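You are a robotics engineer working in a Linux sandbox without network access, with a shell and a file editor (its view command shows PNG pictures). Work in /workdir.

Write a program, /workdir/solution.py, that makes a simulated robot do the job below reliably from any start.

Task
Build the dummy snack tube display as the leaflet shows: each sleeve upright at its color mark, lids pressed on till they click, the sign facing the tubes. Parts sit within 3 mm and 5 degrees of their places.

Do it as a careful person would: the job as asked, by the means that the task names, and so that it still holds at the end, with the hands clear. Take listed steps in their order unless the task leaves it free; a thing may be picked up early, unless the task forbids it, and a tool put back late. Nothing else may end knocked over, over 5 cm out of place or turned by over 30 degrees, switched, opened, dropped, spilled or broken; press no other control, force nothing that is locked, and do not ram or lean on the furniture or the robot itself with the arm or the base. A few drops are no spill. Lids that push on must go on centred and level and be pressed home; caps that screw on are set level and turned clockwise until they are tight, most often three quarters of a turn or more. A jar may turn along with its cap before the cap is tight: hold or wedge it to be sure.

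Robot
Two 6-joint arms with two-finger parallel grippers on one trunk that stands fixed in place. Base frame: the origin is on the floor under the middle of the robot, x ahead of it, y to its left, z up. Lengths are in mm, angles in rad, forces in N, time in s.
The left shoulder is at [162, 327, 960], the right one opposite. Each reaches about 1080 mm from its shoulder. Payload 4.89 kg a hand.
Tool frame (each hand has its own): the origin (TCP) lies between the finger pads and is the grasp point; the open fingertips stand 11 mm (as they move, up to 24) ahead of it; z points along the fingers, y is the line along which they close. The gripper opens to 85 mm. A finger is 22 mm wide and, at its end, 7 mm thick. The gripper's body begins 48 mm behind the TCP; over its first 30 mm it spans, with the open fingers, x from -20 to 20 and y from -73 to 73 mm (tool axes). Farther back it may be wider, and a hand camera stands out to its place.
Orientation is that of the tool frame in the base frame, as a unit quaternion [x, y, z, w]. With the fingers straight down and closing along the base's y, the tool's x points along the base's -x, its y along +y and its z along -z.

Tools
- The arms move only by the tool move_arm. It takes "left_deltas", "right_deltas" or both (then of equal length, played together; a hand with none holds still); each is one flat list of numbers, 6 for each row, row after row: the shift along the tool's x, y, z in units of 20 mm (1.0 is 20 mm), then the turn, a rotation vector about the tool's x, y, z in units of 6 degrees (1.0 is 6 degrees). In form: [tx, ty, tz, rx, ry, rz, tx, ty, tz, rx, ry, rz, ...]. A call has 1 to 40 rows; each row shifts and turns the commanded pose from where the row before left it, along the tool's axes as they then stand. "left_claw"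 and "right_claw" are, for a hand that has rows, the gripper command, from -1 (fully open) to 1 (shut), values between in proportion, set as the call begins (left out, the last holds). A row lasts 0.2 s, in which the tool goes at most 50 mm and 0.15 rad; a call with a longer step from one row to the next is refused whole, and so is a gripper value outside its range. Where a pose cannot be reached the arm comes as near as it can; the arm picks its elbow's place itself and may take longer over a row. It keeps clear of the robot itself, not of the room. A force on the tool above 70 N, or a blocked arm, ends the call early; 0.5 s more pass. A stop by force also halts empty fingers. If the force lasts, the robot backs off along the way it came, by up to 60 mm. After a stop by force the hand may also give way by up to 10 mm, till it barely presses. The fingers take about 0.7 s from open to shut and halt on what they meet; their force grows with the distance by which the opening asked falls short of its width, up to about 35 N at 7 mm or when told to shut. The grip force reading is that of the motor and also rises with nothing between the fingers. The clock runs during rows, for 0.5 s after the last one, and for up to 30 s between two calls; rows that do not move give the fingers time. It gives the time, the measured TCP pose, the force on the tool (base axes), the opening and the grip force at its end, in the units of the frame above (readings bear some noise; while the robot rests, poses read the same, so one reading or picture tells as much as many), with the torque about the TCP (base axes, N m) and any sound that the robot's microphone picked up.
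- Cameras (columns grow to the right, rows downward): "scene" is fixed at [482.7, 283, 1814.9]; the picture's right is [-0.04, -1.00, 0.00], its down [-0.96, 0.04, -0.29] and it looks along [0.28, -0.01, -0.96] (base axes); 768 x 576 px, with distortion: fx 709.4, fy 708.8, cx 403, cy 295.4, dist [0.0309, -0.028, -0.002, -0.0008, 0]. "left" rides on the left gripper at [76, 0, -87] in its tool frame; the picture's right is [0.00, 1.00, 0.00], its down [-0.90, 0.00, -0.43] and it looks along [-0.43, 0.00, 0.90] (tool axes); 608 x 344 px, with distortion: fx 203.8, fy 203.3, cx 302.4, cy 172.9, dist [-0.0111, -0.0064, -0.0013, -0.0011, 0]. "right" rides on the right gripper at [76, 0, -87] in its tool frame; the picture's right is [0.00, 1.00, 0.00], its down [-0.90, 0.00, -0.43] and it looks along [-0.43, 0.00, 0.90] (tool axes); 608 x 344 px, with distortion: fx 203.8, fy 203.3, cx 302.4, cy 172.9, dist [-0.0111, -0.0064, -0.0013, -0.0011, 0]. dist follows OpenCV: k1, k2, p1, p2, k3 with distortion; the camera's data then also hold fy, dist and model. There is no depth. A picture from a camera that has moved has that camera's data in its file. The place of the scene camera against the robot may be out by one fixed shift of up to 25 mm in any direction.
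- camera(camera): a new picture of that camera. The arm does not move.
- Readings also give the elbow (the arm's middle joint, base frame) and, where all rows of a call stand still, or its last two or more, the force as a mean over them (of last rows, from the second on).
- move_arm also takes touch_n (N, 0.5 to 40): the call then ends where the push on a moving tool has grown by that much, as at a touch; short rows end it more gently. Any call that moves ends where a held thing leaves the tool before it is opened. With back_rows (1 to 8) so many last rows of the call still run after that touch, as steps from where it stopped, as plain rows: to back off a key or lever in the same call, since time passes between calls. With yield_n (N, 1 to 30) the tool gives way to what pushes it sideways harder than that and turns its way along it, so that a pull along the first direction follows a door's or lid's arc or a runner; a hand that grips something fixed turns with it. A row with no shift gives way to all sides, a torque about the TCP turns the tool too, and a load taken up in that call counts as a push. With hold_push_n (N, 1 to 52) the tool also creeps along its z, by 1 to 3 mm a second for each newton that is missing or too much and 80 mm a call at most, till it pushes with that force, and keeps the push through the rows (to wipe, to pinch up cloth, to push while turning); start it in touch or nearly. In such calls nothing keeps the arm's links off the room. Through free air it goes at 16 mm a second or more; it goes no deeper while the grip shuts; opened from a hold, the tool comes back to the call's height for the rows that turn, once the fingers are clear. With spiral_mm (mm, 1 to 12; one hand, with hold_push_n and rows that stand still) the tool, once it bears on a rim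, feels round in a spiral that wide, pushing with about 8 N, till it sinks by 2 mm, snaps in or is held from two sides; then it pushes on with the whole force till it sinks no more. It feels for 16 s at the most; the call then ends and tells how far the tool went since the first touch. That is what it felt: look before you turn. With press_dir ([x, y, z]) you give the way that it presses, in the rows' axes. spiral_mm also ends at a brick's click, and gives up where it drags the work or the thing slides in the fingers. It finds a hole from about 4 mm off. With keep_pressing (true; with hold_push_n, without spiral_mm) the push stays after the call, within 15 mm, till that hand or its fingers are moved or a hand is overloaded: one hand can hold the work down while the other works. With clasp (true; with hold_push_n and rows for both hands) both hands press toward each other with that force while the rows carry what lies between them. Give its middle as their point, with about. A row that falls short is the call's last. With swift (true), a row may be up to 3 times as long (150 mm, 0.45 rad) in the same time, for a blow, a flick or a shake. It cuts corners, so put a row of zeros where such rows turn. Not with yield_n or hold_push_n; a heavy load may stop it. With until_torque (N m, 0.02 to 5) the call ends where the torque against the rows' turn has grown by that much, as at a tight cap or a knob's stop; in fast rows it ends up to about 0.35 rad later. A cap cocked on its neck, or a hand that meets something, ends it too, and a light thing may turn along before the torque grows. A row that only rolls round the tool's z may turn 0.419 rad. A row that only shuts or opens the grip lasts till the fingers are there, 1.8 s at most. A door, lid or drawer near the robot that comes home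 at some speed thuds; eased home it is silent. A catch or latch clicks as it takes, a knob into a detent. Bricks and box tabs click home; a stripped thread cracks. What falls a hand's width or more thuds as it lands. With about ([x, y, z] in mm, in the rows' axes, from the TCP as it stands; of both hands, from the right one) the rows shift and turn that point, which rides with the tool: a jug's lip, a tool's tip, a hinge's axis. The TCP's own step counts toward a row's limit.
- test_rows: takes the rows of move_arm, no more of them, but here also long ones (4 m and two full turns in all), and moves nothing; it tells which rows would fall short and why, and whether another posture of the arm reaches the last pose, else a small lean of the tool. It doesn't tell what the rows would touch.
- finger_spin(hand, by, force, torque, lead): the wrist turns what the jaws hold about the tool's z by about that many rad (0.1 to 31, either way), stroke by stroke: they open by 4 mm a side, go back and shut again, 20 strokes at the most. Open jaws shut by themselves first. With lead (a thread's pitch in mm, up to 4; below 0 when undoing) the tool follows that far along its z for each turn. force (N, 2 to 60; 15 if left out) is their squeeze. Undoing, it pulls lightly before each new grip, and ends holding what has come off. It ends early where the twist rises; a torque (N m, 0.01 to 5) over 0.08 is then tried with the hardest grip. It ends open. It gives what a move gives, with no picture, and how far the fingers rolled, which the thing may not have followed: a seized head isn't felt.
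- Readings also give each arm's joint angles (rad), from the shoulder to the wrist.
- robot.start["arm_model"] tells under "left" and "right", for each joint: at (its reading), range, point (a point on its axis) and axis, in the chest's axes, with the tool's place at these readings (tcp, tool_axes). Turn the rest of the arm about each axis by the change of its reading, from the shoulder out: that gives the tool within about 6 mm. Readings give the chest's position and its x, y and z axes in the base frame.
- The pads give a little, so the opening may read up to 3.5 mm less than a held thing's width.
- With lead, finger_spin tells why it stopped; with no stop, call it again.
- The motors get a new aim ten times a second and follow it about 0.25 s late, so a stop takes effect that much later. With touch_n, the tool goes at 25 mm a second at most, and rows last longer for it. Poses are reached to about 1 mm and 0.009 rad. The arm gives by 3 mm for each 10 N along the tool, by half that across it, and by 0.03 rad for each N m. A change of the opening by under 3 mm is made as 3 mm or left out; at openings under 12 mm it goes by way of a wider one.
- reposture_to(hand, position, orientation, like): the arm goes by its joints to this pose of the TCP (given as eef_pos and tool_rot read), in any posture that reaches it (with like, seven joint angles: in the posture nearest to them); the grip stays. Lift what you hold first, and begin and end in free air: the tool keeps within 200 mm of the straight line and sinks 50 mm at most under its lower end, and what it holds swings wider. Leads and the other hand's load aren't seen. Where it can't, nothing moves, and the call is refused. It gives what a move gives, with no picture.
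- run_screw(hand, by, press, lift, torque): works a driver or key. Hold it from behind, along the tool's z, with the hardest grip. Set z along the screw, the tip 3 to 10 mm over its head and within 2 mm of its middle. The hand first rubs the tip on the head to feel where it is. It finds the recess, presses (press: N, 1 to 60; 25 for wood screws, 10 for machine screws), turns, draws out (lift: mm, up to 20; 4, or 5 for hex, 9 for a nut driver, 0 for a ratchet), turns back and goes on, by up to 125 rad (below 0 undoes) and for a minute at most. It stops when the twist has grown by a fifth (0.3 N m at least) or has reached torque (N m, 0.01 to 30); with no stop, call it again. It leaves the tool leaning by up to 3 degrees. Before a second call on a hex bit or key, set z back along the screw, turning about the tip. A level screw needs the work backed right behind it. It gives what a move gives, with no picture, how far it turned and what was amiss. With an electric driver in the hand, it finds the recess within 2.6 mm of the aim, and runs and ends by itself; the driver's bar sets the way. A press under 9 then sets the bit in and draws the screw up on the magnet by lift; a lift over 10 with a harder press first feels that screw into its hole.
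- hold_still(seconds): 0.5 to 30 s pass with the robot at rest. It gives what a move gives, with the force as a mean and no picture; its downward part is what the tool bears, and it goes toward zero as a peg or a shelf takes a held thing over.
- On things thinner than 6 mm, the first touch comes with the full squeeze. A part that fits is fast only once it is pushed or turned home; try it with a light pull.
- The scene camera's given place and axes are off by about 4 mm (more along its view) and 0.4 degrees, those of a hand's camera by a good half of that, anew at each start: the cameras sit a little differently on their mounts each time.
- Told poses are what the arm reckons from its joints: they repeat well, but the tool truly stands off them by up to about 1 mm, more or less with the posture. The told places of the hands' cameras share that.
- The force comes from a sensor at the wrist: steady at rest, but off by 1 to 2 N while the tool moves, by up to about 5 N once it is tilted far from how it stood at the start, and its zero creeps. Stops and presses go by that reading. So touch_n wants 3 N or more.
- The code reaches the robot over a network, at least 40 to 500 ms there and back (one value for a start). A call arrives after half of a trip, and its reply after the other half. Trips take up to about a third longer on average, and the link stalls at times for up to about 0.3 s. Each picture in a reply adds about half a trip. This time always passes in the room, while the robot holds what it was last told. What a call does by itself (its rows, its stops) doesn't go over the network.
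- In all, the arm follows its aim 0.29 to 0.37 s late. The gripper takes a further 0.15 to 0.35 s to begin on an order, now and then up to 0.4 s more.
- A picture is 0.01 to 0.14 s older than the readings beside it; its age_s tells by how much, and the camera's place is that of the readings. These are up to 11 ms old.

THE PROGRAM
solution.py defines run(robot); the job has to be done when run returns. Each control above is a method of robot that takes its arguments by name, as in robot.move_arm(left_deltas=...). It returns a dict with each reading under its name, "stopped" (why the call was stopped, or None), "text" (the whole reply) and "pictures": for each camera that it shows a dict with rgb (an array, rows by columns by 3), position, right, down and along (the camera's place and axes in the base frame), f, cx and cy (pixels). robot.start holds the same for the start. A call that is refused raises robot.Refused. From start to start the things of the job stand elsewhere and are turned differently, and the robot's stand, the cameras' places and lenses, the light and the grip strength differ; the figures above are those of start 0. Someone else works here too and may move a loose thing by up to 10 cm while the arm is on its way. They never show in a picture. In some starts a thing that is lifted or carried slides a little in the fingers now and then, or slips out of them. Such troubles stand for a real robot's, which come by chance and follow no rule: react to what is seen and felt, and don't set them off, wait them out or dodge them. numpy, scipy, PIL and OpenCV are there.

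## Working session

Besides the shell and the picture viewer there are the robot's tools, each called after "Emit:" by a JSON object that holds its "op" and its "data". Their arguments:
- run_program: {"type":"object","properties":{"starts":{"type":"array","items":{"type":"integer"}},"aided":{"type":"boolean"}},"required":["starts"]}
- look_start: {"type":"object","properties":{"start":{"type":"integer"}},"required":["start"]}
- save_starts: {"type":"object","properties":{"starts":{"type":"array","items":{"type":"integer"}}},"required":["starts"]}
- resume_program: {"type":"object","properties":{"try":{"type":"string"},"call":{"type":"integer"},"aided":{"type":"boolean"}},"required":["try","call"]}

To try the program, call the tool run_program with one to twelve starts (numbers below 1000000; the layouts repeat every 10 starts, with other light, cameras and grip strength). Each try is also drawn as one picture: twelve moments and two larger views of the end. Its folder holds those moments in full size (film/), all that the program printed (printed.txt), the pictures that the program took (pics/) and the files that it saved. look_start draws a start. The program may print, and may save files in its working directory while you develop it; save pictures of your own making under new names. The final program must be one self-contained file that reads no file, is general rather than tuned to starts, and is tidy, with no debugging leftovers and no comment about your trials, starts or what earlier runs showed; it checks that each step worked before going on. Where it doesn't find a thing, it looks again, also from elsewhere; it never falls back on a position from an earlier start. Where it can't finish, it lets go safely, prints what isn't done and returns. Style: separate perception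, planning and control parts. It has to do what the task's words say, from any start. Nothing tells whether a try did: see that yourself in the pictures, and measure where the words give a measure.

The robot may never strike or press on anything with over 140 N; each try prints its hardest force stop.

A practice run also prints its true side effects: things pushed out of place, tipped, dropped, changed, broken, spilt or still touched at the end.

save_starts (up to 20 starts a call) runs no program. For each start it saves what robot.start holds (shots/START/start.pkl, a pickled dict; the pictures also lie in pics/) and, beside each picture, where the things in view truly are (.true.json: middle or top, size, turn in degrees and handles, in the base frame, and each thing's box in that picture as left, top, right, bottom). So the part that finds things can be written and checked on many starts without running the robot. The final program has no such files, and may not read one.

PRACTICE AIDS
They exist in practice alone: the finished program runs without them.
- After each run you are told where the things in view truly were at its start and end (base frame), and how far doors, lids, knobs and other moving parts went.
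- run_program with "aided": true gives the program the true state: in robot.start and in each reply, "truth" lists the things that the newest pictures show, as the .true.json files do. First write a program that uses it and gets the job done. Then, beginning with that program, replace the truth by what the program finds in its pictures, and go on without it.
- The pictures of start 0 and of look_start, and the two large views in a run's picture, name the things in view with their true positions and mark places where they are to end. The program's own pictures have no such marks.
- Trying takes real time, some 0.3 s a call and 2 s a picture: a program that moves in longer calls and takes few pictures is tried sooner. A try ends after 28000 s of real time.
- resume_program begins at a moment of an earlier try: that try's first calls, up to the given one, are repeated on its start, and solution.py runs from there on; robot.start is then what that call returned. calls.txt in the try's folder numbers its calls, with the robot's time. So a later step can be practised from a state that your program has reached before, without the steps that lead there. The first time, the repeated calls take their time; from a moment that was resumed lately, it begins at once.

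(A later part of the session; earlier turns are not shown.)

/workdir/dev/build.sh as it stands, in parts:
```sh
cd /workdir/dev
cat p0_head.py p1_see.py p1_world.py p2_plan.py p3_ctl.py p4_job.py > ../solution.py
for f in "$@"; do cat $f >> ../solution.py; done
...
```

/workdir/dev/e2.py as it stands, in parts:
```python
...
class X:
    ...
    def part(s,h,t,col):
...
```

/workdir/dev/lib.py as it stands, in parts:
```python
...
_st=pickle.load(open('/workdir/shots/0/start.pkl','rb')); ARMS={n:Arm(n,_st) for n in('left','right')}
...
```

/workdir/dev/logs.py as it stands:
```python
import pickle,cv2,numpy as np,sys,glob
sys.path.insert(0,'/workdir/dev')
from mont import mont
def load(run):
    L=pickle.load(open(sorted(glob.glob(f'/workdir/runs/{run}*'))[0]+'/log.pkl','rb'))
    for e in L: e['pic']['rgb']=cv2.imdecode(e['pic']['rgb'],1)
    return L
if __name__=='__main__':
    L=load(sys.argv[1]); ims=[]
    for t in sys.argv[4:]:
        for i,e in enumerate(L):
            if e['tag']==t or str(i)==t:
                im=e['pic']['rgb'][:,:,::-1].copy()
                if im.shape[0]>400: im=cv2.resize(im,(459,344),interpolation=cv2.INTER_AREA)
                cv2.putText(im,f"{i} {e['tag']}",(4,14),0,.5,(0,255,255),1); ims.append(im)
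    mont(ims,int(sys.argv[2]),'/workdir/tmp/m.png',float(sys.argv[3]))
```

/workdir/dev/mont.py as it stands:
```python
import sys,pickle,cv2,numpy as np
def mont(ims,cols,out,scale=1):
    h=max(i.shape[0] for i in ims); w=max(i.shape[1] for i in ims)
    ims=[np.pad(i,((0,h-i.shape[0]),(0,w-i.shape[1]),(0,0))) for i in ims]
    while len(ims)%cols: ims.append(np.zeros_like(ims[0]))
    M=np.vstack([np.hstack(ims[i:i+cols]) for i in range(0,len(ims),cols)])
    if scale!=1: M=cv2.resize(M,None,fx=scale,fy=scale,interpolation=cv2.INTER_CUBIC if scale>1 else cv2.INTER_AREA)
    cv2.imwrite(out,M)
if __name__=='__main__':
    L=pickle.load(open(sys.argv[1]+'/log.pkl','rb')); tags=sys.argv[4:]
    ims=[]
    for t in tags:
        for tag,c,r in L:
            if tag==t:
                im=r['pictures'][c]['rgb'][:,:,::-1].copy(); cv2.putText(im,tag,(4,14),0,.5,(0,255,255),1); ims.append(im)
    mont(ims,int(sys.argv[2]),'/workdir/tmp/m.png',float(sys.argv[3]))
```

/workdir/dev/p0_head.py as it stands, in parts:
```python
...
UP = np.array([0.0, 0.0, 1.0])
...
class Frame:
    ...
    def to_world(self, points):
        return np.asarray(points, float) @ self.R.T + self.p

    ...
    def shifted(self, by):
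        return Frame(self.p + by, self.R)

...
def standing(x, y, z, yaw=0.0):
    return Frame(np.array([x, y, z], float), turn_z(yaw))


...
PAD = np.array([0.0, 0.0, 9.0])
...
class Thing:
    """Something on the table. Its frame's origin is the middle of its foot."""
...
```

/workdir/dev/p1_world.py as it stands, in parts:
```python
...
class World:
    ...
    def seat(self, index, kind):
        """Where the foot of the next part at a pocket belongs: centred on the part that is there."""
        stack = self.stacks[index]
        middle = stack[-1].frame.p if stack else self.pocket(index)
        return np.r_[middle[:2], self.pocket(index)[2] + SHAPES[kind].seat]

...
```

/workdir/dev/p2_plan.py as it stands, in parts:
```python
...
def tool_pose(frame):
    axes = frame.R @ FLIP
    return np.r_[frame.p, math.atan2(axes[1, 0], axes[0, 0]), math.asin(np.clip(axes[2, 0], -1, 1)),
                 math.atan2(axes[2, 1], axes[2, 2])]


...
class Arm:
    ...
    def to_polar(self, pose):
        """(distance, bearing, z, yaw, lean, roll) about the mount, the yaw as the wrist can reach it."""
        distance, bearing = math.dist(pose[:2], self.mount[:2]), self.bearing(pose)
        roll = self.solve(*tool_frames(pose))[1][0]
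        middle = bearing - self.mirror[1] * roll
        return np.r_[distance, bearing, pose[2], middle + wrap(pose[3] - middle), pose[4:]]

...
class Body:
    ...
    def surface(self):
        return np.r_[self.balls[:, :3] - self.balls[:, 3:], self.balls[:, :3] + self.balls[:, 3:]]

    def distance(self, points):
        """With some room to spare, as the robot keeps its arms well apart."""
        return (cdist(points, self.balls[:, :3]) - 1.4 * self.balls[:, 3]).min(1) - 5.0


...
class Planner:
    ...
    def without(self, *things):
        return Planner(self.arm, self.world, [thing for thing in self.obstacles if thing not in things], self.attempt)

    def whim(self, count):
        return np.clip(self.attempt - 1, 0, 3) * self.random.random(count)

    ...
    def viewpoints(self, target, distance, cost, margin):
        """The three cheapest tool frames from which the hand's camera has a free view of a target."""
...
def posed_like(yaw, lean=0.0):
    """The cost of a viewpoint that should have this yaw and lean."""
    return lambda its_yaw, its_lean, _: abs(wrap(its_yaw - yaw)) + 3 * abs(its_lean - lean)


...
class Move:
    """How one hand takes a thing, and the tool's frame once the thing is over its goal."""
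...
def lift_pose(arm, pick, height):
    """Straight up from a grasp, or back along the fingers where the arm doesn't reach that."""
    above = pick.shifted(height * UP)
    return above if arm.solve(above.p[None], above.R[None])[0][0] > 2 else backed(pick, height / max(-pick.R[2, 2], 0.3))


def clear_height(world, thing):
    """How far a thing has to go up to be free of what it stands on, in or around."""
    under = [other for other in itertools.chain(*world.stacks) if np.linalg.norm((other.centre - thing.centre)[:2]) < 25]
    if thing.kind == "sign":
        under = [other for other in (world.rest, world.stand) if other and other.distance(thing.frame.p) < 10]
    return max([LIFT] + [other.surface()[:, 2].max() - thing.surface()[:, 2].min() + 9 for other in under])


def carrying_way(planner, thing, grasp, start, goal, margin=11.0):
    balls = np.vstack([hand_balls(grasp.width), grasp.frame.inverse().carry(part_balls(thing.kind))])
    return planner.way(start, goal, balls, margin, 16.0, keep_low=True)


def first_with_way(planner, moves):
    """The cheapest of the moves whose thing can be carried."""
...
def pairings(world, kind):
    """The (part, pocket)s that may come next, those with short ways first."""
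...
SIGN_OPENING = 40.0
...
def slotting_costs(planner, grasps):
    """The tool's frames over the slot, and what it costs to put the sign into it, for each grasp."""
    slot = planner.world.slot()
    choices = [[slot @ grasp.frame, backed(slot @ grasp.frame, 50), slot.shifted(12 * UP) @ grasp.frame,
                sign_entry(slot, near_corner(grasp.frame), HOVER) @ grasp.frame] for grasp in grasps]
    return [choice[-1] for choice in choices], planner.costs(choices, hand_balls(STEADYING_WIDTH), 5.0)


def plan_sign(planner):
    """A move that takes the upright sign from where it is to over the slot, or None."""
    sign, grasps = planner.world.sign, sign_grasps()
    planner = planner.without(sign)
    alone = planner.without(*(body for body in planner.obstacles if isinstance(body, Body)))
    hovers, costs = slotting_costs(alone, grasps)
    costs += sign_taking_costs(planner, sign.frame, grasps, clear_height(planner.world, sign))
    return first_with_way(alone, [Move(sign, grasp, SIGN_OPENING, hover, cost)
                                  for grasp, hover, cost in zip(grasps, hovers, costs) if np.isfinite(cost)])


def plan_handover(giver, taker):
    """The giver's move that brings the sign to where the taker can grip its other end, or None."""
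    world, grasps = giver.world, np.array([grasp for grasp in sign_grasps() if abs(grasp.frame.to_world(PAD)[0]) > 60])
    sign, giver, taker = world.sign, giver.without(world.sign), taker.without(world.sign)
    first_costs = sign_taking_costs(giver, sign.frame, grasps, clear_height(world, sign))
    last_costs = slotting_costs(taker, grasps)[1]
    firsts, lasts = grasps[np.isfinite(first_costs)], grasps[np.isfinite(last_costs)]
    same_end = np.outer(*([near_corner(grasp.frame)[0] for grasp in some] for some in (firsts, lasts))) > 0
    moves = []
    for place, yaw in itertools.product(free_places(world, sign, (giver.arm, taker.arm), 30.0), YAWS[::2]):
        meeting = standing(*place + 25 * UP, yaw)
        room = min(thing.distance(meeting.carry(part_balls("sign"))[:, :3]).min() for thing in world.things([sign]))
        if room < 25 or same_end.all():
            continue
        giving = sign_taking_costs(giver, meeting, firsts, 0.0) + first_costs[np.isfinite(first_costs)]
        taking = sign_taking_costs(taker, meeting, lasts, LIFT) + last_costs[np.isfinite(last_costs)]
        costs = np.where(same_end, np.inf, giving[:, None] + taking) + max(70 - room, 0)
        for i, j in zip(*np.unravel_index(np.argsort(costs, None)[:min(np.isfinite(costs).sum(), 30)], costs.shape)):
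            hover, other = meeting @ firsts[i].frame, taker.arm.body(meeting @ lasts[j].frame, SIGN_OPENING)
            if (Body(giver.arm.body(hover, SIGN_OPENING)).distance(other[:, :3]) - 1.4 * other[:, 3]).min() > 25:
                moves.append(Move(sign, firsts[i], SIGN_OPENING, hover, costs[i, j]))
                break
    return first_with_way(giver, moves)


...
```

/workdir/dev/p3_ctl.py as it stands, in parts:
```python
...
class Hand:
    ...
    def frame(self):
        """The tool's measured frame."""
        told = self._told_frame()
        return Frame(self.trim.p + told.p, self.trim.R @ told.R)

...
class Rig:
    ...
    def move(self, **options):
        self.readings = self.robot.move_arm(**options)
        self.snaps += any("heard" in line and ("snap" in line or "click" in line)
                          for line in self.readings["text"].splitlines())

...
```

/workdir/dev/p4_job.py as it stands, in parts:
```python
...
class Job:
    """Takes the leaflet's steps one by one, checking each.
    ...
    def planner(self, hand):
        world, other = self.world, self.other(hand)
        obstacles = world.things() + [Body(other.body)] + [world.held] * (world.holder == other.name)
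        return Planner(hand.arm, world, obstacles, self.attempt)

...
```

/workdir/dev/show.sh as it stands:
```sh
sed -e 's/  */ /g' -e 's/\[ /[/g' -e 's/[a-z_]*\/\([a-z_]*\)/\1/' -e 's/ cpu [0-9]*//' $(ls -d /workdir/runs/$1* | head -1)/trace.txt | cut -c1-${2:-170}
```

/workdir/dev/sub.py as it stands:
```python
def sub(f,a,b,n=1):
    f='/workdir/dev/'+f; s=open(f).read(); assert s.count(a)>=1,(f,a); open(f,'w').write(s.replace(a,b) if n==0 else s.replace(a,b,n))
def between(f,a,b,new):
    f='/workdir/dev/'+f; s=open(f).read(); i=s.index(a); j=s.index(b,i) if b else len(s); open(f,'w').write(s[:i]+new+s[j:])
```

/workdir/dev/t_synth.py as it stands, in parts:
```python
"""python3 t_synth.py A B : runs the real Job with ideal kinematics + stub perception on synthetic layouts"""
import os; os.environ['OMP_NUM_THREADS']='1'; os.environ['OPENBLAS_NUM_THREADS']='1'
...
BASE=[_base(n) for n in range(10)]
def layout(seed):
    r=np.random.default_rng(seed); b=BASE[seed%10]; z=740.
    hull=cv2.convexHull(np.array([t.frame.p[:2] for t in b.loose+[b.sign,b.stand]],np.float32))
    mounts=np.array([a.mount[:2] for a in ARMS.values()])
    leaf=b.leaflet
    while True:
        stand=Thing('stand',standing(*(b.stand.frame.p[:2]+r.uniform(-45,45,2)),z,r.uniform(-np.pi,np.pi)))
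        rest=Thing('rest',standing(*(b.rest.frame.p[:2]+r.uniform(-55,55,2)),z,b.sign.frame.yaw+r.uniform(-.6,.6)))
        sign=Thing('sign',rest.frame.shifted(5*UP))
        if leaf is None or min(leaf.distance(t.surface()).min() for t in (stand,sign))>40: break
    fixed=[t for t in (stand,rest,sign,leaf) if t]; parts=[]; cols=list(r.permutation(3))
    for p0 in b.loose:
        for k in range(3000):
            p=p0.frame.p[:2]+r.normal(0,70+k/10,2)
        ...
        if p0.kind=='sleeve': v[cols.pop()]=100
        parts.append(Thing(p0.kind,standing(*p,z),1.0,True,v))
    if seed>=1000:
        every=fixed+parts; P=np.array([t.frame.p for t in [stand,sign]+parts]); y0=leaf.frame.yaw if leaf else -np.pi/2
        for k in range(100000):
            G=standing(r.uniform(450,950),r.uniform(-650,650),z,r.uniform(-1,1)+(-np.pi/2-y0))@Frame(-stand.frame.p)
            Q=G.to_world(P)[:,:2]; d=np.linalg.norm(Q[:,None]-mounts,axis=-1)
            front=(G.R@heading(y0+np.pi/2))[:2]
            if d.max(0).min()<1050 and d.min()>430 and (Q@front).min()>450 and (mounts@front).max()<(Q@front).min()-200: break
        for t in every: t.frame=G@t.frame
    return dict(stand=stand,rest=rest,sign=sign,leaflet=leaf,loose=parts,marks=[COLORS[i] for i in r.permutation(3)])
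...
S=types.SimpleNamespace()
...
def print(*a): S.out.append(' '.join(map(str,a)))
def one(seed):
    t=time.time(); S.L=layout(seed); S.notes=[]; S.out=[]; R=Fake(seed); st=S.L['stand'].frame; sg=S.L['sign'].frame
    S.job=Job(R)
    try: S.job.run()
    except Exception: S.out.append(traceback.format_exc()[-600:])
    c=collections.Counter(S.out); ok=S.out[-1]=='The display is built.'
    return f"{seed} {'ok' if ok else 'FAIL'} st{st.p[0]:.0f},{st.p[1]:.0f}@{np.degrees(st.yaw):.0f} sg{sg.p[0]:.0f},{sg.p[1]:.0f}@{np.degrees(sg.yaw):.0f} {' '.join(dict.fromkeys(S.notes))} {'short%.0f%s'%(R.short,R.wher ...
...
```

Emit:
{"op": "run_program", "data": {"starts": [200,204], "aided": true}}

```text
start 200: the program ran to its end; ended at 211 s after 81 calls; force stops 0; side effects: none; picture: runs/047_start200/film.png
truly, at the start (base frame, mm): display stand middle [809.0, 293.0, 751.0], turned -88.0 degrees; ballast weight middle [704.0, 99.0, 754.0], turned -179.0 degrees; wooden core middle [752.0, 489.0, 781.0], turned -59.0 degrees; green sleeve middle [754.0, 579.0, 783.0], turned 65.0 degrees; ballast weight middle [944.0, 350.0, 754.0], turned -56.0 degrees; wooden core middle [664.0, 391.0, 781.0], turned 46.0 degrees; pink sleeve middle [843.0, 582.0, 783.0], turned 11.0 degrees; ballast weight middle [680.0, 253.0, 754.0], turned 141.0 degrees; wooden core middle [870.0, 480.0, 781.0], turned 95.0 degrees; blue sleeve middle [668.0, 620.0, 783.0], turned -111.0 degrees; display sign middle [830.0, -108.0, 835.0], turned -162.0 degrees; tube lid middle [673.0, -7.0, 747.0], turned 149.0 degrees; tube lid middle [857.0, 92.0, 747.0], turned 74.0 degrees; tube lid middle [975.0, 64.0, 747.0], turned 166.0 degrees
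truly, at the end (base frame, mm): display stand middle [809.0, 293.0, 751.0], turned -88.0 degrees; ballast weight middle [704.0, 99.0, 754.0], turned -179.0 degrees; wooden core middle [752.0, 489.0, 781.0], turned -59.0 degrees; green sleeve middle [754.0, 579.0, 783.0], turned 65.0 degrees; ballast weight middle [906.0, 364.0, 754.0], turned -56.0 degrees; wooden core middle [664.0, 391.0, 781.0], turned 46.0 degrees; pink sleeve middle [843.0, 582.0, 783.0], turned 11.0 degrees; ballast weight middle [680.0, 253.0, 754.0], turned 141.0 degrees; wooden core middle [870.0, 480.0, 781.0], turned 95.0 degrees; blue sleeve middle [668.0, 620.0, 783.0], turned -111.0 degrees; display sign middle [830.0, -108.0, 835.0], turned -162.0 degrees; tube lid middle [673.0, -7.0, 747.0], turned 149.0 degrees; tube lid middle [857.0, 92.0, 747.0], turned 74.0 degrees; tube lid middle [951.0, 74.0, 747.0], turned 166.0 degrees
Not done: weight 1, weight 2, weight 3, core 1, core 2, core 3, sleeve 1, sleeve 2, sleeve 3, lid 1, lid 2, lid 3, the press on lid 1, the press on lid 2, the press on lid 3, the sign.
t=211 cpu=37 pics=32

start 204: the program ran to its end; ended at 229 s after 79 calls; force stops 0; side effects: none; picture: runs/047_start204/film.png
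truly, at the start (base frame, mm): display stand middle [848.0, 307.0, 751.0], turned -68.0 degrees; ballast weight middle [649.0, 112.0, 754.0], turned -71.0 degrees; wooden core middle [666.0, 577.0, 781.0], turned 133.0 degrees; green sleeve middle [863.0, 606.0, 783.0], turned 169.0 degrees; ballast weight middle [671.0, 280.0, 754.0], turned 72.0 degrees; wooden core middle [687.0, 427.0, 781.0], turned -167.0 degrees; pink sleeve middle [969.0, 566.0, 783.0], turned 15.0 degrees; ballast weight middle [992.0, 1.0, 754.0], turned -50.0 degrees; wooden core middle [884.0, 501.0, 781.0], turned 166.0 degrees; blue sleeve middle [694.0, 665.0, 783.0], turned -46.0 degrees; display sign middle [916.0, -116.0, 835.0], turned -150.0 degrees; tube lid middle [768.0, 102.0, 747.0], turned -73.0 degrees; tube lid middle [707.0, -15.0, 747.0], turned 174.0 degrees; tube lid middle [892.0, 9.0, 747.0], turned 164.0 degrees; mold panel middle [818.0, -479.0, 773.0], turned 0.0 degrees; mold panel middle [818.0, -443.0, 773.0], turned 0.0 degrees
truly, at the end (base frame, mm): display stand middle [848.0, 307.0, 751.0], turned -68.0 degrees; ballast weight middle [649.0, 112.0, 754.0], turned -71.0 degrees; wooden core middle [666.0, 577.0, 781.0], turned 133.0 degrees; green sleeve middle [863.0, 606.0, 783.0], turned 169.0 degrees; ballast weight middle [671.0, 280.0, 754.0], turned 72.0 degrees; wooden core middle [687.0, 427.0, 781.0], turned -167.0 degrees; pink sleeve middle [969.0, 566.0, 783.0], turned 15.0 degrees; ballast weight middle [960.0, 28.0, 754.0], turned -50.0 degrees; wooden core middle [884.0, 501.0, 781.0], turned 166.0 degrees; blue sleeve middle [694.0, 665.0, 783.0], turned -46.0 degrees; display sign middle [916.0, -116.0, 835.0], turned -150.0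 degrees; tube lid middle [768.0, 102.0, 747.0], turned -73.0 degrees; tube lid middle [707.0, -15.0, 747.0], turned 174.0 degrees; tube lid middle [864.0, 20.0, 747.0], turned 164.0 degrees
Not done: weight 1, weight 2, weight 3, core 1, core 2, core 3, sleeve 1, sleeve 2, sleeve 3, lid 1, lid 2, lid 3, the press on lid 1, the press on lid 2, the press on lid 3, the sign.
t=229 cpu=42 pics=30
```

```bash
cd /workdir/dev; for r in 047_start200 047_start204; do sh show.sh $r 200 | awk '/drag/{f=1} f' | grep -vE "^ # |n[0-9]+ +p.*look_at" | cut -c1-190 | head -40; echo; done; cat ../tmp/synth2.txt | cut -c1-220
```

```text
 . 140.5 drag l n17 hold=3.5 p[912.1 361.1 792.5] e[-0. -0.9 0. ] r[2 1 1] F[2.4 -1. 4.5] w0.0/23.9 
 . 142.6 drag l n7 p[912.3 361.9 826. ] e[0.2 0.8 -1.5] r[2 3 1] F[0.2 0.2 0.1] w0.0/27.2 
--- step 4 call 54: examining a part
 . 144.8 look_at l n6 p[889.9 360.9 920.2] e[-0.5 1. -1.1] r[2 5 -3] F[1.1 0.1 -0.5] w0.0/27.4 
 . 148.8 look_at l n15 p[934.9 296.6 920.8] e[0.6 -0.5 -0.4] r[5 0 -2] F[-0.7 0.6 1. ] w0.0/26.9 
 . 152.0 look_at l n11 p[926.1 451.2 895.7] e[-0. 0.3 0.5] r[-3 -3 1] F[2.3 -0.2 0.3] w0.0/26.4 
 locate True n3 weight [906.4 364. 754.8] tilt 0 err[0.4 -0. 0.8] tilt 0 (12s)
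--- step 5 call 60: adding a weight
 . 167.5 look_at l n11 p[949.4 133.7 894.2] e[-0.6 -0.7 -0.9] r[0 1 -5] F[1.8 -0.2 0.1] w0.0/26.4 
DRAG lid [975.4 64.8 747.5] (array([-20., 20.]), array([-39.5, 14.4, 0. ]))
 . 173.7 feel l n23 open=0 p[985.8 61.7 812.5] e[0.6 0.4 0.5] r[0 0 -2] F[0.9 0.7 0.7] w0.0/26.9 
 . 175.6 feel l n5 touch=4 p[985.6 60.7 789.6] e[0.3 -0.5 -0.4] r[2 0 -3] F[1. 0.2 0. ] w0.0/27.1 
 . 179.1 feel l n16 touch=4 p[985.5 60.7 780.4] e[0.2 -0.5 6.4] r[2 0 -3] F[0.5 0.3 1.6] w0.0/23.8 TOUCH 
 . 183.2 drag l n17 hold=3.5 p[945.9 74.8 780.5] e[-0.1 -0.3 0.1] r[2 0 -3] F[0.8 -0.5 3.6] w0.0/24.1 
 . 185.4 drag l n7 p[946.3 75.6 814.7] e[0.4 0.8 -0.8] r[2 0 -3] F[1.1 0.1 0.3] w0.0/26.6 
--- step 6 call 69: examining a part
 . 187.1 look_at l n5 p[922.3 74.6 920.5] e[0.2 0.4 -0.7] r[0 5 -1] F[0.9 0.3 0. ] w0.0/26.9 
 . 189.5 look_at l n7 p[925.1 46. 921.7] e[0.6 -0.3 0.4] r[0 5 -1] F[0.2 0.6 0.9] w0.0/27.2 
 . 193.5 look_at l n15 p[956.2 116.1 921. ] e[-0.7 0.3 -0.2] r[0 -3 3] F[1.8 -0.1 -0.2] w0.0/27.2 
 locate True n3 lid [951. 74. 747.5] tilt 0 err[-0. -0. 0.5] tilt 0 (2s)
 . 198.2 feel l n6 open=0 p[952.7 72.2 811.1] e[0.4 -0.2 -0.2] r[2 3 -3] F[1.7 0. 0.7] w0.0/26.8 
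 . 200.2 feel l n5 touch=4 p[952. 73.2 790. ] e[-0.2 0.8 0.7] r[-2 0 -3] F[1.2 -0.4 1. ] w0.0/26.2 
 . 202.1 feel l n6 touch=4 p[952.3 72.6 780.9] e[0.1 0.2 7.6] r[0 -1 -3] F[1.9 -0.1 0.8] w0.0/24.3 TOUCH 
 . 203.8 examine l n5 p[952.3 72.6 816.2] e[0. 0. 0.3] r[-2 0 -3] F[1.4 0.3 -0.5] w0.0/26.9 
--- step 7 call 80: adding a weight
 . 211.1 park l n32 open=85 p[372.4 633.4 1100.3] e[-1.2 -1.1 0.2] r[1 -1 3] F[0.4 0.1 0.3] w84.8/0.1 
!! Not done: weight 1, weight 2, weight 3, core 1, core 2, core 3, sleeve 1, sleeve 2, sleeve 3, lid 1, lid 2, lid 3, the press on lid 1, the press on lid 2, the press on lid 3, the sign.

 . 148.7 drag l n16 hold=3.5 p[963.2 24.4 794.6] e[-0.1 0.3 0.2] r[-1 -4 2] F[-0.3 -2.9 3.8] w0.0/19.7 
 . 150.9 drag l n7 p[963.1 24.2 828.2] e[-0.1 -0.2 -1.4] r[-1 -2 1] F[-0.5 -1.2 0.1] w0.0/24.4 
--- step 4 call 51: examining a part
 . 152.8 look_at l n5 p[940.1 19.6 918.9] e[-0.5 -0.1 -1.4] r[-2 0 -3] F[-0.7 -1.2 -0.1] w0.0/24.7 
 . 159.3 look_at l n26 p[916.6 1.1 911.8] e[-0.8 -0.1 -0.1] r[-1 0 -2] F[-0.9 -1.2 -0.3] w0.0/23.9 
 . 168.6 look_at l n40 p[956.7 94.7 893.6] e[0. -2.2 -0.6] r[6 3 -126] F[0.2 -0.8 1.4] w0.0/24.0 
 . 170.0 look_at l n3 p[957. 97. 894.5] e[0.3 0.1 0.3] r[-2 -2 -4] F[0.8 -1.1 1. ] w0.0/24.4 
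 locate True n3 weight [960.6 27.7 753.8] tilt 0 err[0.6 -0.3 -0.2] tilt 0 (7s)
--- step 5 call 58: adding a weight
 . 179.0 look_at l n6 p[877.2 50. 905.8] e[-0.2 0.1 -0.1] r[0 -5 2] F[-0.3 -0.7 0.8] w0.0/24.6 
DRAG lid [892. 8.9 746.6] (array([-20., 10.]), array([-39.5, 14.4, 0. ]))
 . 185.2 feel l n21 open=0 p[907.1 3.8 810.3] e[0.9 0. -0. ] r[0 3 -4] F[-0.4 -0.8 0.4] w0.0/24.2 
 . 187.5 feel l n5 touch=4 p[905.5 4. 788.4] e[-0.7 0.2 0.1] r[0 3 -4] F[-0.8 -0.5 0.3] w0.0/24.0 
 . 190.8 feel l n16 touch=4 p[905.5 4. 780.2] e[-0.7 0.2 7.9] r[0 3 -4] F[-1.1 -0.8 1. ] w0.0/19.7 TOUCH 
 . 195.1 drag l n17 hold=3.5 p[865.1 19.1 780.1] e[-0.9 0.7 -0.1] r[1 5 -4] F[-0.7 -0.4 1.6] w0.0/20.2 
 . 197.3 drag l n7 p[865.2 18.9 814.7] e[0.1 -0.2 -0.4] r[0 3 -4] F[-1.4 -0.5 0.6] w0.0/24.3 
--- step 6 call 67: examining a part
 . 199.2 look_at l n5 p[844.9 35.9 919.9] e[-0.2 -0.1 -0.4] r[1 5 0] F[-0.2 -1.2 -0.5] w0.0/24.8 
 . 202.5 look_at l n10 p[871.6 1.1 928. ] e[0.3 -0.2 0.1] r[1 -1 0] F[-1.1 -0.2 -0.3] w0.0/24.1 
 . 207.8 look_at l n20 p[906.4 91.6 906.1] e[-0.3 -0.1 -0.3] r[0 4 3] F[0.7 0.2 1.9] w0.0/24.2 
 locate True n3 lid [863.7 19.5 746.6] tilt 0 err[-0.3 -0.5 -0.4] tilt 0 (2s)
 . 215.4 feel l n21 open=0 p[863.4 19.5 808.2] e[-0.3 0. 0.2] r[5 1 1] F[-0.5 0.1 0.1] w0.0/24.2 
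 . 217.7 feel l n5 touch=4 p[864.1 19.6 786.6] e[0.4 0.1 0.5] r[4 3 1] F[-0.2 -0.2 1.1] w0.0/23.9 
 . 219.6 feel l n6 touch=4 p[864. 19.4 778.9] e[0.3 -0.1 8.8] r[4 3 -1] F[-0.4 -0.4 0.8] w0.0/22.2 TOUCH 
 . 221.4 examine l n5 p[864.2 19.5 813.7] e[0.2 0.1 -0.2] r[4 3 -1] F[-0.6 0.2 0.3] w0.0/24.1 
--- step 7 call 78: adding a weight
 . 229.3 park l n34 open=85 p[373.8 634.3 1101. ] e[0.2 -0.3 1.1] r[-5 -1 -3] F[-0.6 0.6 0.3] w85.1/0.0 
!! Not done: weight 1, weight 2, weight 3, core 1, core 2, core 3, sleeve 1, sleeve 2, sleeve 3, lid 1, lid 2, lid 3, the press on lid 1, the press on lid 2, the press on lid 3, the sign.

1001 ok st648,-561@-102 sg865,-985@177 r8 l3  13s 
1000 FAIL st906,-535@-21 sg815,-931@165 r8 l3  23s setting up the sign: the sign is not where it was x1; finding the sign: not all things are found x1; finding all things: not all things are found x10; Not done: the sign
1002 FAIL st735,566@134 sg1010,223@-101 l8 r3  15s setting up the sign: the sign can't be taken x10; Not done: the sign. x1
1004 ok st891,-366@-135 sg955,-748@-132 r8 l3  12s 
1003 ok st728,534@14 sg863,36@-114 l8 r3  18s 
1005 ok st634,-537@-92 sg563,-980@-147 r8 l3  13s 
1006 ok st639,-366@-63 sg662,-786@156 r8 l3  12s 
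1007 ok st695,-316@98 sg652,-732@-149 r8 l3  13s 
1008 ok st694,511@-52 sg741,181@-163 l8 r3  13s 
1010 ok st803,297@166 sg1007,-24@-130 l8 r3 handover  42s setting up the sign: the sign can't be taken x7
1009 FAIL st839,-455@-150 sg858,-832@-150 r8 l3  45s adding a weight: the weight can't be taken x10; Not done: weight 3, core 1, core 2, core 3, sleeve 1, sleeve 2, sleeve x1
1011 ok st700,417@-94 sg859,-67@-171 l8 r3  10s 
1012 ok st760,516@-137 sg459,172@179 l8 r3  10s 
1013 ok st784,-449@63 sg434,-906@153 r8 l3  10s 
1014 ok st854,-357@146 sg1002,-777@-166 r8 l3  9s 
1016 ok st709,-305@-28 sg891,-713@-180 r8 l3  10s 
1015 ok st855,567@44 sg761,70@164 l8 r3  13s 
1018 ok st829,191@143 sg599,-119@146 l8 r3  11s 
1017 FAIL st920,544@177 sg810,144@160 l8 r3  21s adding a core: the core can't be taken x1; examining a part: its place can't be seen x1; finding all things: not all things are found x10; Not done: core 1, sleeve 1, slee
1019 ok st676,-59@-12 sg656,-505@-156 r8 l3  21s 
1020 ok st779,-83@176 sg592,-467@162 r8 l3  15s 
1021 ok st812,-381@173 sg861,-836@-145 r8 l3  14s 
1022 ok st687,-537@26 sg647,-1003@-140 r8 l3  23s 
1023 ok st811,-108@139 sg717,-667@-170 r8 l3  15s 
1024 ok st762,-631@-80 sg655,-1022@145 r8 l3  8s 
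1025 ok st933,-405@-119 sg895,-887@-152 r8 l3  11s 
1026 ok st776,135@-134 sg545,-248@132 l8 r3  12s 
1027 ok st870,163@37 sg575,-108@-176 l8 r3  19s 
1028 ok st841,127@108 sg738,-293@167 l8 r3  14s 
1030 ok st762,-565@126 sg881,-848@-136 r8 l3  11s 
1029 ok st825,-265@-148 sg800,-753@-156 r8 l3  13s 
1031 ok st701,-628@-156 sg758,-1086@159 r8 l3 sceneview  9s 
```

```bash
cd /workdir/dev; cat > t_tmp.py <<'E'
import t_synth as T, builtins
from t_synth import *
for n,b in enumerate(BASE):
    d=lambda t:[int(np.linalg.norm((a.mount-t.frame.p)[:2])) for a in ARMS.values()]
    builtins.print(n,'stand',b.stand.frame.p[:2].round(),round(np.degrees(b.stand.frame.yaw)),d(b.stand),'sign',b.sign.frame.p[:2].round(),round(np.degrees(b.sign.frame.yaw)),d(b.sign),'leaf',b.leaflet and (b.leaflet.frame.p[:2].round(),round(np.degrees(b.leaflet.frame.yaw))),'maxpart',max(d(p)[0] for p in b.loose),'minpart',min(d(p)[0] for p in b.loose))
E
python3 t_tmp.py; python3 t_syn1.py 1000 1002 1009 1017
```

```text
0 stand [809. 293.] -88 [759, 1033] sign [ 828. -107.] -163 [931, 829] leaf (array([1020.,  364.]), -87) maxpart 981 minpart 604
1 stand [766. 323.] 139 [712, 1025] sign [ 874. -130.] -173 [982, 864] leaf (array([1052.,  379.]), -93) maxpart 963 minpart 637
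2 stand [820. 306.] -90 [768, 1051] sign [ 772. -125.] -150 [896, 770] leaf (array([1034.,  266.]), -87) maxpart 983 minpart 635
3 stand [851. 445.] -91 [791, 1172] sign [ 796. -121.] -146 [912, 794] leaf (array([1062.,  343.]), -87) maxpart 1001 minpart 606
4 stand [848. 306.] -68 [795, 1071] sign [ 915. -115.] -150 [1007, 907] leaf (array([1039.,  363.]), -89) maxpart 1021 minpart 626
5 stand [823. 327.] 148 [768, 1068] sign [ 822. -117.] -164 [932, 820] leaf (array([1058.,  261.]), -84) maxpart 1008 minpart 675
6 stand [811. 315.] -96 [758, 1051] sign [ 776. -128.] 157 [900, 772] leaf (array([1048.,  250.]), -99) maxpart 915 minpart 622
7 stand [ 848. -452.] -98 [1175, 788] sign [ 510. -686.] 137 [1193, 522] leaf (array([1018., -530.]), -129) maxpart 1390 minpart 958
8 stand [ 751. -418.] -133 [1085, 690] sign [ 446. -693.] 124 [1177, 472] leaf (array([1001., -465.]), -139) maxpart 1241 minpart 914
9 stand [846. 324.] 18 [791, 1081] sign [ 767. -100.] -169 [877, 776] leaf (array([1045.,  192.]), -89) maxpart 1017 minpart 598
1000 FAIL st906,-535@-21 sg815,-931@165 r8 l3  27s setting up the sign: the sign is not where it was x1; finding the sign: not all things are found x1; finding all things: not all things are found x10
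1002 FAIL st735,566@134 sg1010,223@-101 l8 r3  18s setting up the sign: the sign can't be taken x10; Not done: the sign. x1
1009 FAIL st839,-455@-150 sg858,-832@-150 r8 l3  52s adding a weight: the weight can't be taken x10; Not done: weight 3, core 1, core 2, core 3, sleeve 1, sleeve 2, sleeve x1
   lid [1047. -750.] [1530, 1040] leaf 103
   lid [ 729. -727.] [1327, 735] leaf 406
   lid [ 943. -671.] [1403, 917] leaf 185
   core [ 691. -288.] [947, 644] leaf 359
   sleeve [ 597. -104.] [749, 622] leaf 498
   core [ 715. -146.] [865, 710] leaf 374
   sleeve [ 811. -129.] [929, 805] leaf 302
   sleeve [ 897. -205.] [1044, 863] leaf 190
   core [ 770. -332.] [1033, 715] leaf 280
   weight [1011. -840.] [1577, 1038] leaf 179
1017 ok st747,164@172 sg605,-226@155 l8 r3  16s 
```

View /workdir/tmp/m.png

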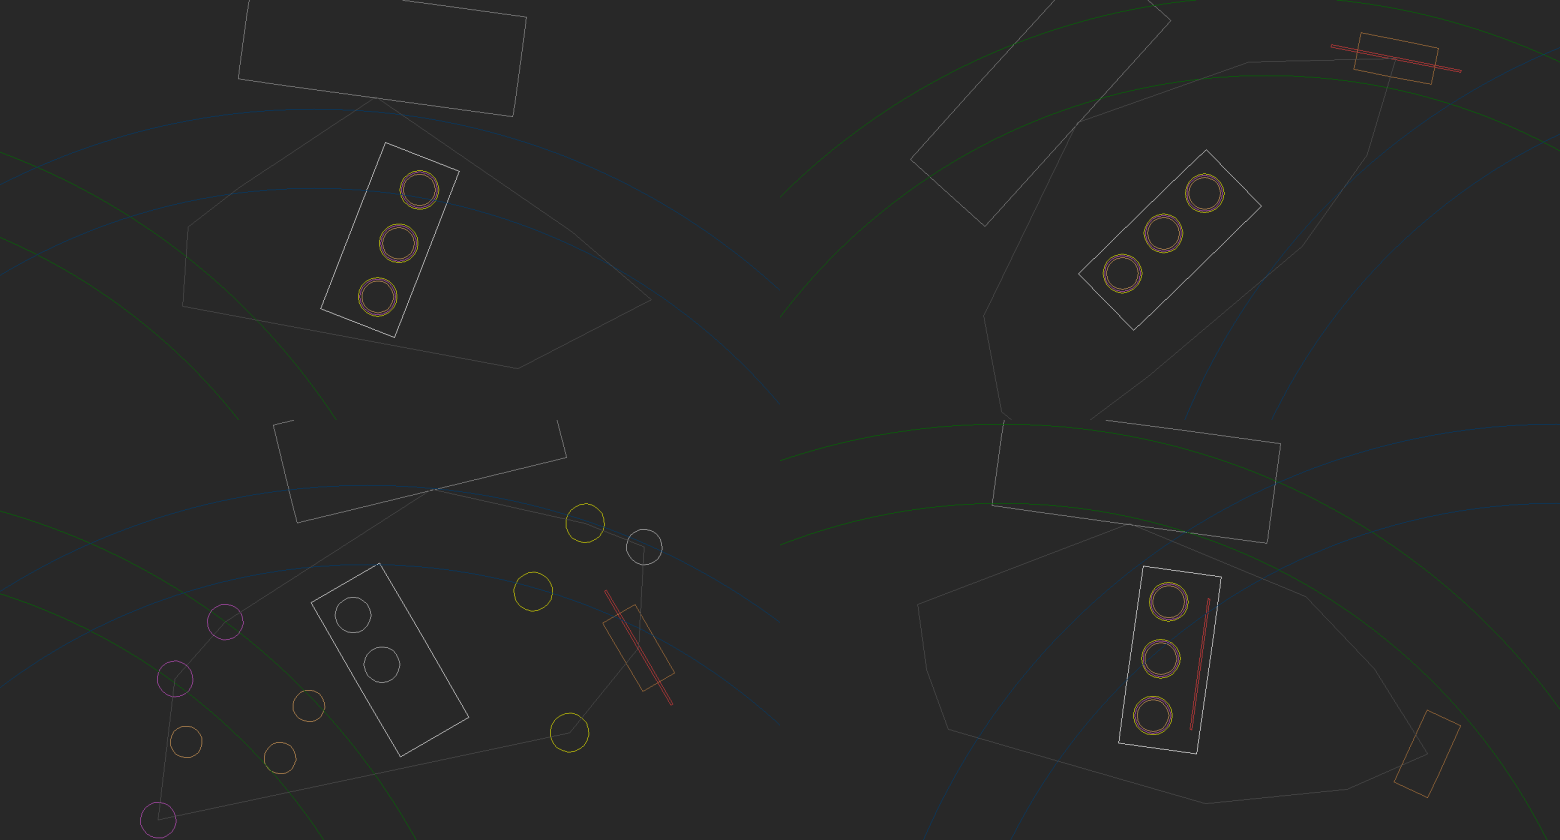

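```bash
cd /workdir/dev; pkill -f t_synth.py; python3 - <<'E'
from sub import *
sub('t_synth.py','leaf=b.leaflet\n','leaf=b.leaflet and Thing("leaflet",b.leaflet.frame)\n')
sub('t_synth.py','if d.max(0).min()<1050 and','if d.max(0).min()<1035 and 620<d[0].min()<850 and')
E
cat > t_tmp.py <<'E'
import t_synth as T, builtins
from t_synth import *
P=builtins.print
_la=Job.look_at
def la(j,h,t,d,cost=None,margin=25.):
    o=_la(j,h,t,d,cost,margin)
    if j.step.endswith('the sign'): P('look_at',h.name,t.round(),bool(o),[len(j.planner(h).viewpoints(t,d+f,cost or posed_like(h.yaw),margin)) for f in (0,60,130)],np.degrees(tool_pose(h.aim)[3:5]).round())
    return o
Job.look_at=la
_fw=T.first_with_way
def fw(pl,moves):
    o=_fw(pl,moves)
    if S.job.step.endswith('the sign'): P('fw',pl.arm.name,len(moves),bool(o))
    return o
T.first_with_way=fw
import lib
for s in map(int,sys.argv[1:]): P(one(s))
E
python3 t_tmp.py 82 104 2>&1 | head -70
```

```text
look_at right [ 825. -135.  835.] True [3, 3, 3] [ 0. 23.]
look_at right [ 825. -135.  835.] True [3, 3, 3] [-60.  23.]
look_at right [ 825. -135.  835.] True [3, 3, 3] [ 0. 23.]
look_at right [ 825. -135.  835.] True [3, 3, 3] [-60.  23.]
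look_at right [ 825. -135.  835.] True [3, 3, 3] [10. 23.]
look_at right [ 825. -135.  835.] True [3, 3, 3] [-50.  23.]
look_at left [765.  38. 855.] True [3, 3, 3] [ 90. -34.]
look_at left [765.  38. 855.] True [3, 3, 3] [ 90. -34.]
look_at right [910. 329. 816.] False [0, 0, 0] [-0.  0.]
look_at right [910. 329. 816.] False [0, 0, 0] [-0.  0.]
look_at left [910. 328. 833.] True [3, 3, 3] [-150.  -57.]
look_at left [910. 328. 833.] True [3, 3, 3] [150. -57.]
82 ok st865,338@-102 sg825,-135@-120 l8 r3 handover sceneview  34s setting up the sign: the sign can't be taken x2
look_at right [ 873. -128.  835.] True [3, 3, 3] [-20.  23.]
look_at right [ 873. -128.  835.] True [3, 3, 3] [-60.  23.]
look_at right [ 873. -128.  835.] True [3, 3, 3] [-20.  23.]
look_at right [ 873. -128.  835.] True [3, 3, 3] [-60.  23.]
look_at right [ 873. -128.  835.] True [3, 3, 3] [-10.  11.]
look_at right [ 873. -128.  835.] True [3, 3, 3] [-50.  11.]
look_at left [828.  48. 855.] True [3, 3, 3] [20. 23.]
look_at left [828.  48. 855.] True [3, 3, 3] [-20.  23.]
look_at right [923. 314. 816.] True [3, 3, 3] [30. 46.]
look_at right [923. 314. 816.] True [3, 3, 3] [40. 34.]
look_at left [923. 315. 833.] True [3, 3, 3] [10. 34.]
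look_at left [923. 315. 833.] True [3, 3, 3] [-50.  23.]
104 ok st878,323@-102 sg873,-128@-133 l8 r3 handover  28s setting up the sign: the sign can't be taken x2
```

```bash
cd /workdir/dev; cat > t_tmp.py <<'E'
import t_synth as T, builtins
from t_synth import *
P=builtins.print
G=plan_handover.__globals__
_fw=G['first_with_way']
def fw(pl,moves):
    o=_fw(pl,moves)
    if S.job.step.endswith('the sign'):
        P('fw',pl.arm.name,len(moves),bool(o))
        if not o:
            for m in sorted(moves,key=lambda m:m.cost)[:8]:
                lift=lift_pose(pl.arm,m.pick,clear_height(pl.world,m.thing))
                P('   ',round(m.cost),pl.arm.to_polar(tool_pose(lift)).round(2),pl.arm.to_polar(tool_pose(m.hover)).round(2),bool(carrying_way(pl,m.thing,m.grasp,lift,m.hover,11.)))
    return o
G['first_with_way']=fw
_sc=G['slotting_costs']; _st=G['sign_taking_costs']
def sc(pl,g):
    o=_sc(pl,g); P('slot',pl.arm.name,np.isfinite(o[1]).sum(),len(g),[ (round(x.frame.to_world(PAD)[0])) for x,c in zip(g,o[1]) if np.isfinite(c)][:40]); return o
def st(pl,f,g,r):
    o=_st(pl,f,g,r)
    if f is pl.world.sign.frame: P('take',pl.arm.name,np.isfinite(o).sum(),len(g),[ (round(x.frame.to_world(PAD)[0])) for x,c in zip(g,o) if np.isfinite(c)][:40])
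    return o
G['slotting_costs']=sc; G['sign_taking_costs']=st
for s in map(int,sys.argv[1:]): P(one(s))
E
python3 t_tmp.py 82 104 2>&1 | cut -c1-200 | head -90
```

```text
slot left 122 164 [-70, -70, -70, -70, -70, -70, -70, -70, -70, -70, -70, -86, -86, -86, -86, -86, -86, -86, -86, -86, -86, -86, -50, -50, -50, -50, -50, -50, -50, -50, -50, -50, -50, -25, -25, -25, -
take left 0 164 []
fw left 0 False
take right 54 84 [-70, -70, -70, -70, -70, -70, -70, -70, -70, -86, -86, -86, -86, -86, -86, -86, 70, 70, 70, 70, 70, 70, 70, 70, 70, 70, 70, 70, 70, 70, 70, 70, 70, 70, 86, 86, 86, 86, 86, 86]
slot left 46 84 [-70, -70, -70, -70, -70, -70, -70, -70, -70, -70, -70, -86, -86, -86, -86, -86, -86, -86, -86, -86, -86, -86, 70, 70, 70, 70, 70, 70, 70, 70, 70, 70, 70, 70, 70, 86, 86, 86, 86, 86]
fw right 0 False
slot left 122 164 [-70, -70, -70, -70, -70, -70, -70, -70, -70, -70, -70, -86, -86, -86, -86, -86, -86, -86, -86, -86, -86, -86, -50, -50, -50, -50, -50, -50, -50, -50, -50, -50, -50, -25, -25, -25, -
take left 0 164 []
fw left 0 False
take right 54 84 [-70, -70, -70, -70, -70, -70, -70, -70, -70, -86, -86, -86, -86, -86, -86, -86, 70, 70, 70, 70, 70, 70, 70, 70, 70, 70, 70, 70, 70, 70, 70, 70, 70, 70, 86, 86, 86, 86, 86, 86]
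slot left 46 84 [-70, -70, -70, -70, -70, -70, -70, -70, -70, -70, -70, -86, -86, -86, -86, -86, -86, -86, -86, -86, -86, -86, 70, 70, 70, 70, 70, 70, 70, 70, 70, 70, 70, 70, 70, 86, 86, 86, 86, 86]
fw right 0 False
slot left 122 164 [-70, -70, -70, -70, -70, -70, -70, -70, -70, -70, -70, -86, -86, -86, -86, -86, -86, -86, -86, -86, -86, -86, -50, -50, -50, -50, -50, -50, -50, -50, -50, -50, -50, -25, -25, -25, -
take left 0 164 []
fw left 0 False
take right 54 84 [-70, -70, -70, -70, -70, -70, -70, -70, -70, -86, -86, -86, -86, -86, -86, -86, 70, 70, 70, 70, 70, 70, 70, 70, 70, 70, 70, 70, 70, 70, 70, 70, 70, 70, 86, 86, 86, 86, 86, 86]
slot left 48 84 [-70, -70, -70, -70, -70, -70, -70, -70, -70, -70, -70, -86, -86, -86, -86, -86, -86, -86, -86, -86, -86, -86, 70, 70, 70, 70, 70, 70, 70, 70, 70, 70, 70, 70, 70, 86, 86, 86, 86, 86]
fw right 7 True
slot left 122 164 [-70, -70, -70, -70, -70, -70, -70, -70, -70, -70, -70, -86, -86, -86, -86, -86, -86, -86, -86, -86, -86, -86, -50, -50, -50, -50, -50, -50, -50, -50, -50, -50, -50, -25, -25, -25, -
take left 29 164 [70, 70, 70, 70, 70, 70, 70, 70, 86, 86, 86, 86, 86, 86, 86, 86, 86, 50, 50, 50, 50, 50, 50, 50, 50, 25, 25, 25, 25]
fw left 27 True
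82 ok st865,338@-102 sg825,-135@-120 l8 r3 handover sceneview  33s setting up the sign: the sign can't be taken x2
slot left 110 164 [-70, -70, -70, -70, -70, -70, -70, -70, -70, -86, -86, -86, -86, -86, -86, -86, -86, -86, -50, -50, -50, -50, -50, -50, -50, -50, -50, -25, -25, -25, -25, -25, -25, -25, -25, -25, -
take left 0 164 []
fw left 0 False
take right 44 84 [-70, -70, -70, -70, -70, -70, -70, -86, -86, -86, -86, -86, 70, 70, 70, 70, 70, 70, 70, 70, 70, 70, 70, 70, 70, 70, 70, 70, 86, 86, 86, 86, 86, 86, 86, 86, 86, 86, 86, 86]
slot left 38 84 [-70, -70, -70, -70, -70, -70, -70, -70, -70, -86, -86, -86, -86, -86, -86, -86, -86, -86, 70, 70, 70, 70, 70, 70, 70, 70, 70, 70, 70, 86, 86, 86, 86, 86, 86, 86, 86, 86]
fw right 0 False
slot left 110 164 [-70, -70, -70, -70, -70, -70, -70, -70, -70, -86, -86, -86, -86, -86, -86, -86, -86, -86, -50, -50, -50, -50, -50, -50, -50, -50, -50, -25, -25, -25, -25, -25, -25, -25, -25, -25, -
take left 0 164 []
fw left 0 False
take right 44 84 [-70, -70, -70, -70, -70, -70, -70, -86, -86, -86, -86, -86, 70, 70, 70, 70, 70, 70, 70, 70, 70, 70, 70, 70, 70, 70, 70, 70, 86, 86, 86, 86, 86, 86, 86, 86, 86, 86, 86, 86]
slot left 38 84 [-70, -70, -70, -70, -70, -70, -70, -70, -70, -86, -86, -86, -86, -86, -86, -86, -86, -86, 70, 70, 70, 70, 70, 70, 70, 70, 70, 70, 70, 86, 86, 86, 86, 86, 86, 86, 86, 86]
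fw right 0 False
slot left 110 164 [-70, -70, -70, -70, -70, -70, -70, -70, -70, -86, -86, -86, -86, -86, -86, -86, -86, -86, -50, -50, -50, -50, -50, -50, -50, -50, -50, -25, -25, -25, -25, -25, -25, -25, -25, -25, -
take left 0 164 []
fw left 0 False
take right 44 84 [-70, -70, -70, -70, -70, -70, -70, -86, -86, -86, -86, -86, 70, 70, 70, 70, 70, 70, 70, 70, 70, 70, 70, 70, 70, 70, 70, 70, 86, 86, 86, 86, 86, 86, 86, 86, 86, 86, 86, 86]
slot left 50 84 [-70, -70, -70, -70, -70, -70, -70, -70, -70, -86, -86, -86, -86, -86, -86, -86, -86, -86, 70, 70, 70, 70, 70, 70, 70, 70, 70, 70, 70, 70, 70, 70, 70, 70, 70, 86, 86, 86, 86, 86]
fw right 1 True
slot left 110 164 [-70, -70, -70, -70, -70, -70, -70, -70, -70, -86, -86, -86, -86, -86, -86, -86, -86, -86, -50, -50, -50, -50, -50, -50, -50, -50, -50, -25, -25, -25, -25, -25, -25, -25, -25, -25, -
take left 63 164 [-70, -70, -70, -70, -70, -70, -70, -70, -70, -70, -70, -70, -70, -70, -70, -86, -86, -86, -86, -86, -86, -86, -86, -86, -86, -86, -86, -86, -86, -86, -86, -50, -50, -50, -50, -50, -5
fw left 21 True
104 ok st878,323@-102 sg873,-128@-133 l8 r3 handover  27s setting up the sign: the sign can't be taken x2
```

```bash
cd /workdir/dev; python3 - <<'E'
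from sub import *
sub('p2_plan.py','''    def whim(self, count):''','''    def alone(self):
        """For where the other arm will be gone by then."""
        return self.without(*(body for body in self.obstacles if isinstance(body, Body)))

    def whim(self, count):''')
sub('p2_plan.py','''    alone = planner.without(*(body for body in planner.obstacles if isinstance(body, Body)))
    hovers, costs = slotting_costs(alone, grasps)
''','''    hovers, costs = slotting_costs(planner.alone(), grasps)
''')
sub('p2_plan.py','''    return first_with_way(alone, [Move(sign, grasp, SIGN_OPENING, hover, cost)
                                  for grasp, hover, cost in zip(grasps, hovers, costs) if np.isfinite(cost)])
''','''    moves = [Move(sign, grasp, SIGN_OPENING, hover, cost) for grasp, hover, cost in zip(grasps, hovers, costs)]
    return first_with_way(planner.alone(), [move for move in moves if np.isfinite(move.cost)])
''')
sub('p2_plan.py','''giver.without(world.sign), taker.without(world.sign)''','''giver.without(world.sign), taker.alone().without(world.sign)''')
E
cat > t_sgn.py <<'E'
"""sign step only, on synthetic layouts with the tubes already built; sign turned more widely"""
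import t_synth as T, builtins
from t_synth import *
_lay=T.layout
def lay(seed):
    L=_lay(seed); r=np.random.default_rng(seed+7)
    for k in range(100):
        f=standing(*(L['rest'].frame.p[:2]+r.uniform(-20,20,2)),740.,L['rest'].frame.yaw+r.uniform(-.5,.5))
        s=Thing('sign',f.shifted(5*UP))
        if min(t.distance(s.surface()).min() for t in (L['stand'],L['leaflet']) if t)>40: L['rest'].frame=f; L['sign'].frame=s.frame; break
    return L
T.layout=lay
def add(j,kind):
    w=j.world; part,index=pairings(w,kind)[0]; part.frame=standing(*w.seat(index,kind)); w.loose.remove(part); w.stacks[index].append(part); j.pressed.add(index)
Job.add_part=add
def one2(s): return T.one(s)
if __name__=='__main__':
    from multiprocessing import Pool
    seeds=range(int(sys.argv[1]),int(sys.argv[2])) if len(sys.argv)==3 else map(int,sys.argv[2:])
    with Pool(2) as p:
        for r in p.imap_unordered(one2,seeds): builtins.print(r,flush=True)
E
timeout 550 python3 t_sgn.py 0 200 > ../tmp/sgn1.txt 2>&1; wc -l ../tmp/sgn1.txt; grep -c handover ../tmp/sgn1.txt; grep -E "FAIL|x[0-9]|short|Error" ../tmp/sgn1.txt | cut -c1-220
```

```text
200 ../tmp/sgn1.txt
36
3 ok st814,422@108 sg823,-177@-132 l8 r3 handover  24s setting up the sign: the sign can't be taken x2
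13 ok st884,477@112 sg761,-169@-137 l8 r3 handover  19s setting up the sign: the sign can't be taken x2
21 ok st792,333@76 sg843,-100@-125 l8 r3 handover  18s setting up the sign: the sign can't be taken x2
42 ok st845,301@129 sg788,-166@-124 l8 r3 handover  18s setting up the sign: the sign can't be taken x2
53 ok st807,465@-61 sg836,-183@-160 l8 r3 handover  21s setting up the sign: the sign can't be taken x2
96 ok st832,336@17 sg767,-135@151 l8 r3 short-7['add_sign', 'steady_sign'] 4s 
92 ok st829,268@-54 sg754,-173@-125 l8 r3 handover  20s setting up the sign: the sign can't be taken x2
100 ok st783,248@114 sg882,-75@-103 l8 r3 handover  10s setting up the sign: the sign can't be taken x2
104 ok st878,323@-102 sg859,-142@-132 l8 r3 handover sceneview  24s setting up the sign: the sign can't be taken x2
110 ok st848,294@77 sg844,-149@-131 l8 r3 handover  19s setting up the sign: the sign can't be taken x2
113 ok st813,414@-128 sg822,-143@-126 l8 r3 handover  19s setting up the sign: the sign can't be taken x2
123 ok st868,405@-101 sg759,-174@-136 l8 r3 handover sceneview  17s setting up the sign: the sign can't be taken x2
128 ok st789,-387@4 sg439,-661@136 r8 l3 short-13['add_sign', 'steady_sign'] 2s 
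125 ok st855,327@-40 sg773,-148@-131 l8 r3 handover  21s setting up the sign: the sign can't be taken x2
155 ok st807,357@-50 sg821,-155@-141 l8 r3 handover  18s setting up the sign: the sign can't be taken x3
164 ok st809,293@-48 sg861,-140@-116 l8 r3 handover  17s setting up the sign: the sign can't be taken x2
173 ok st813,446@-79 sg798,-132@-134 l8 r3 handover  22s setting up the sign: the sign can't be taken x2
189 ok st844,292@-14 sg819,-143@171 l8 r3 handover  17s setting up the sign: the sign can't be taken x2
```

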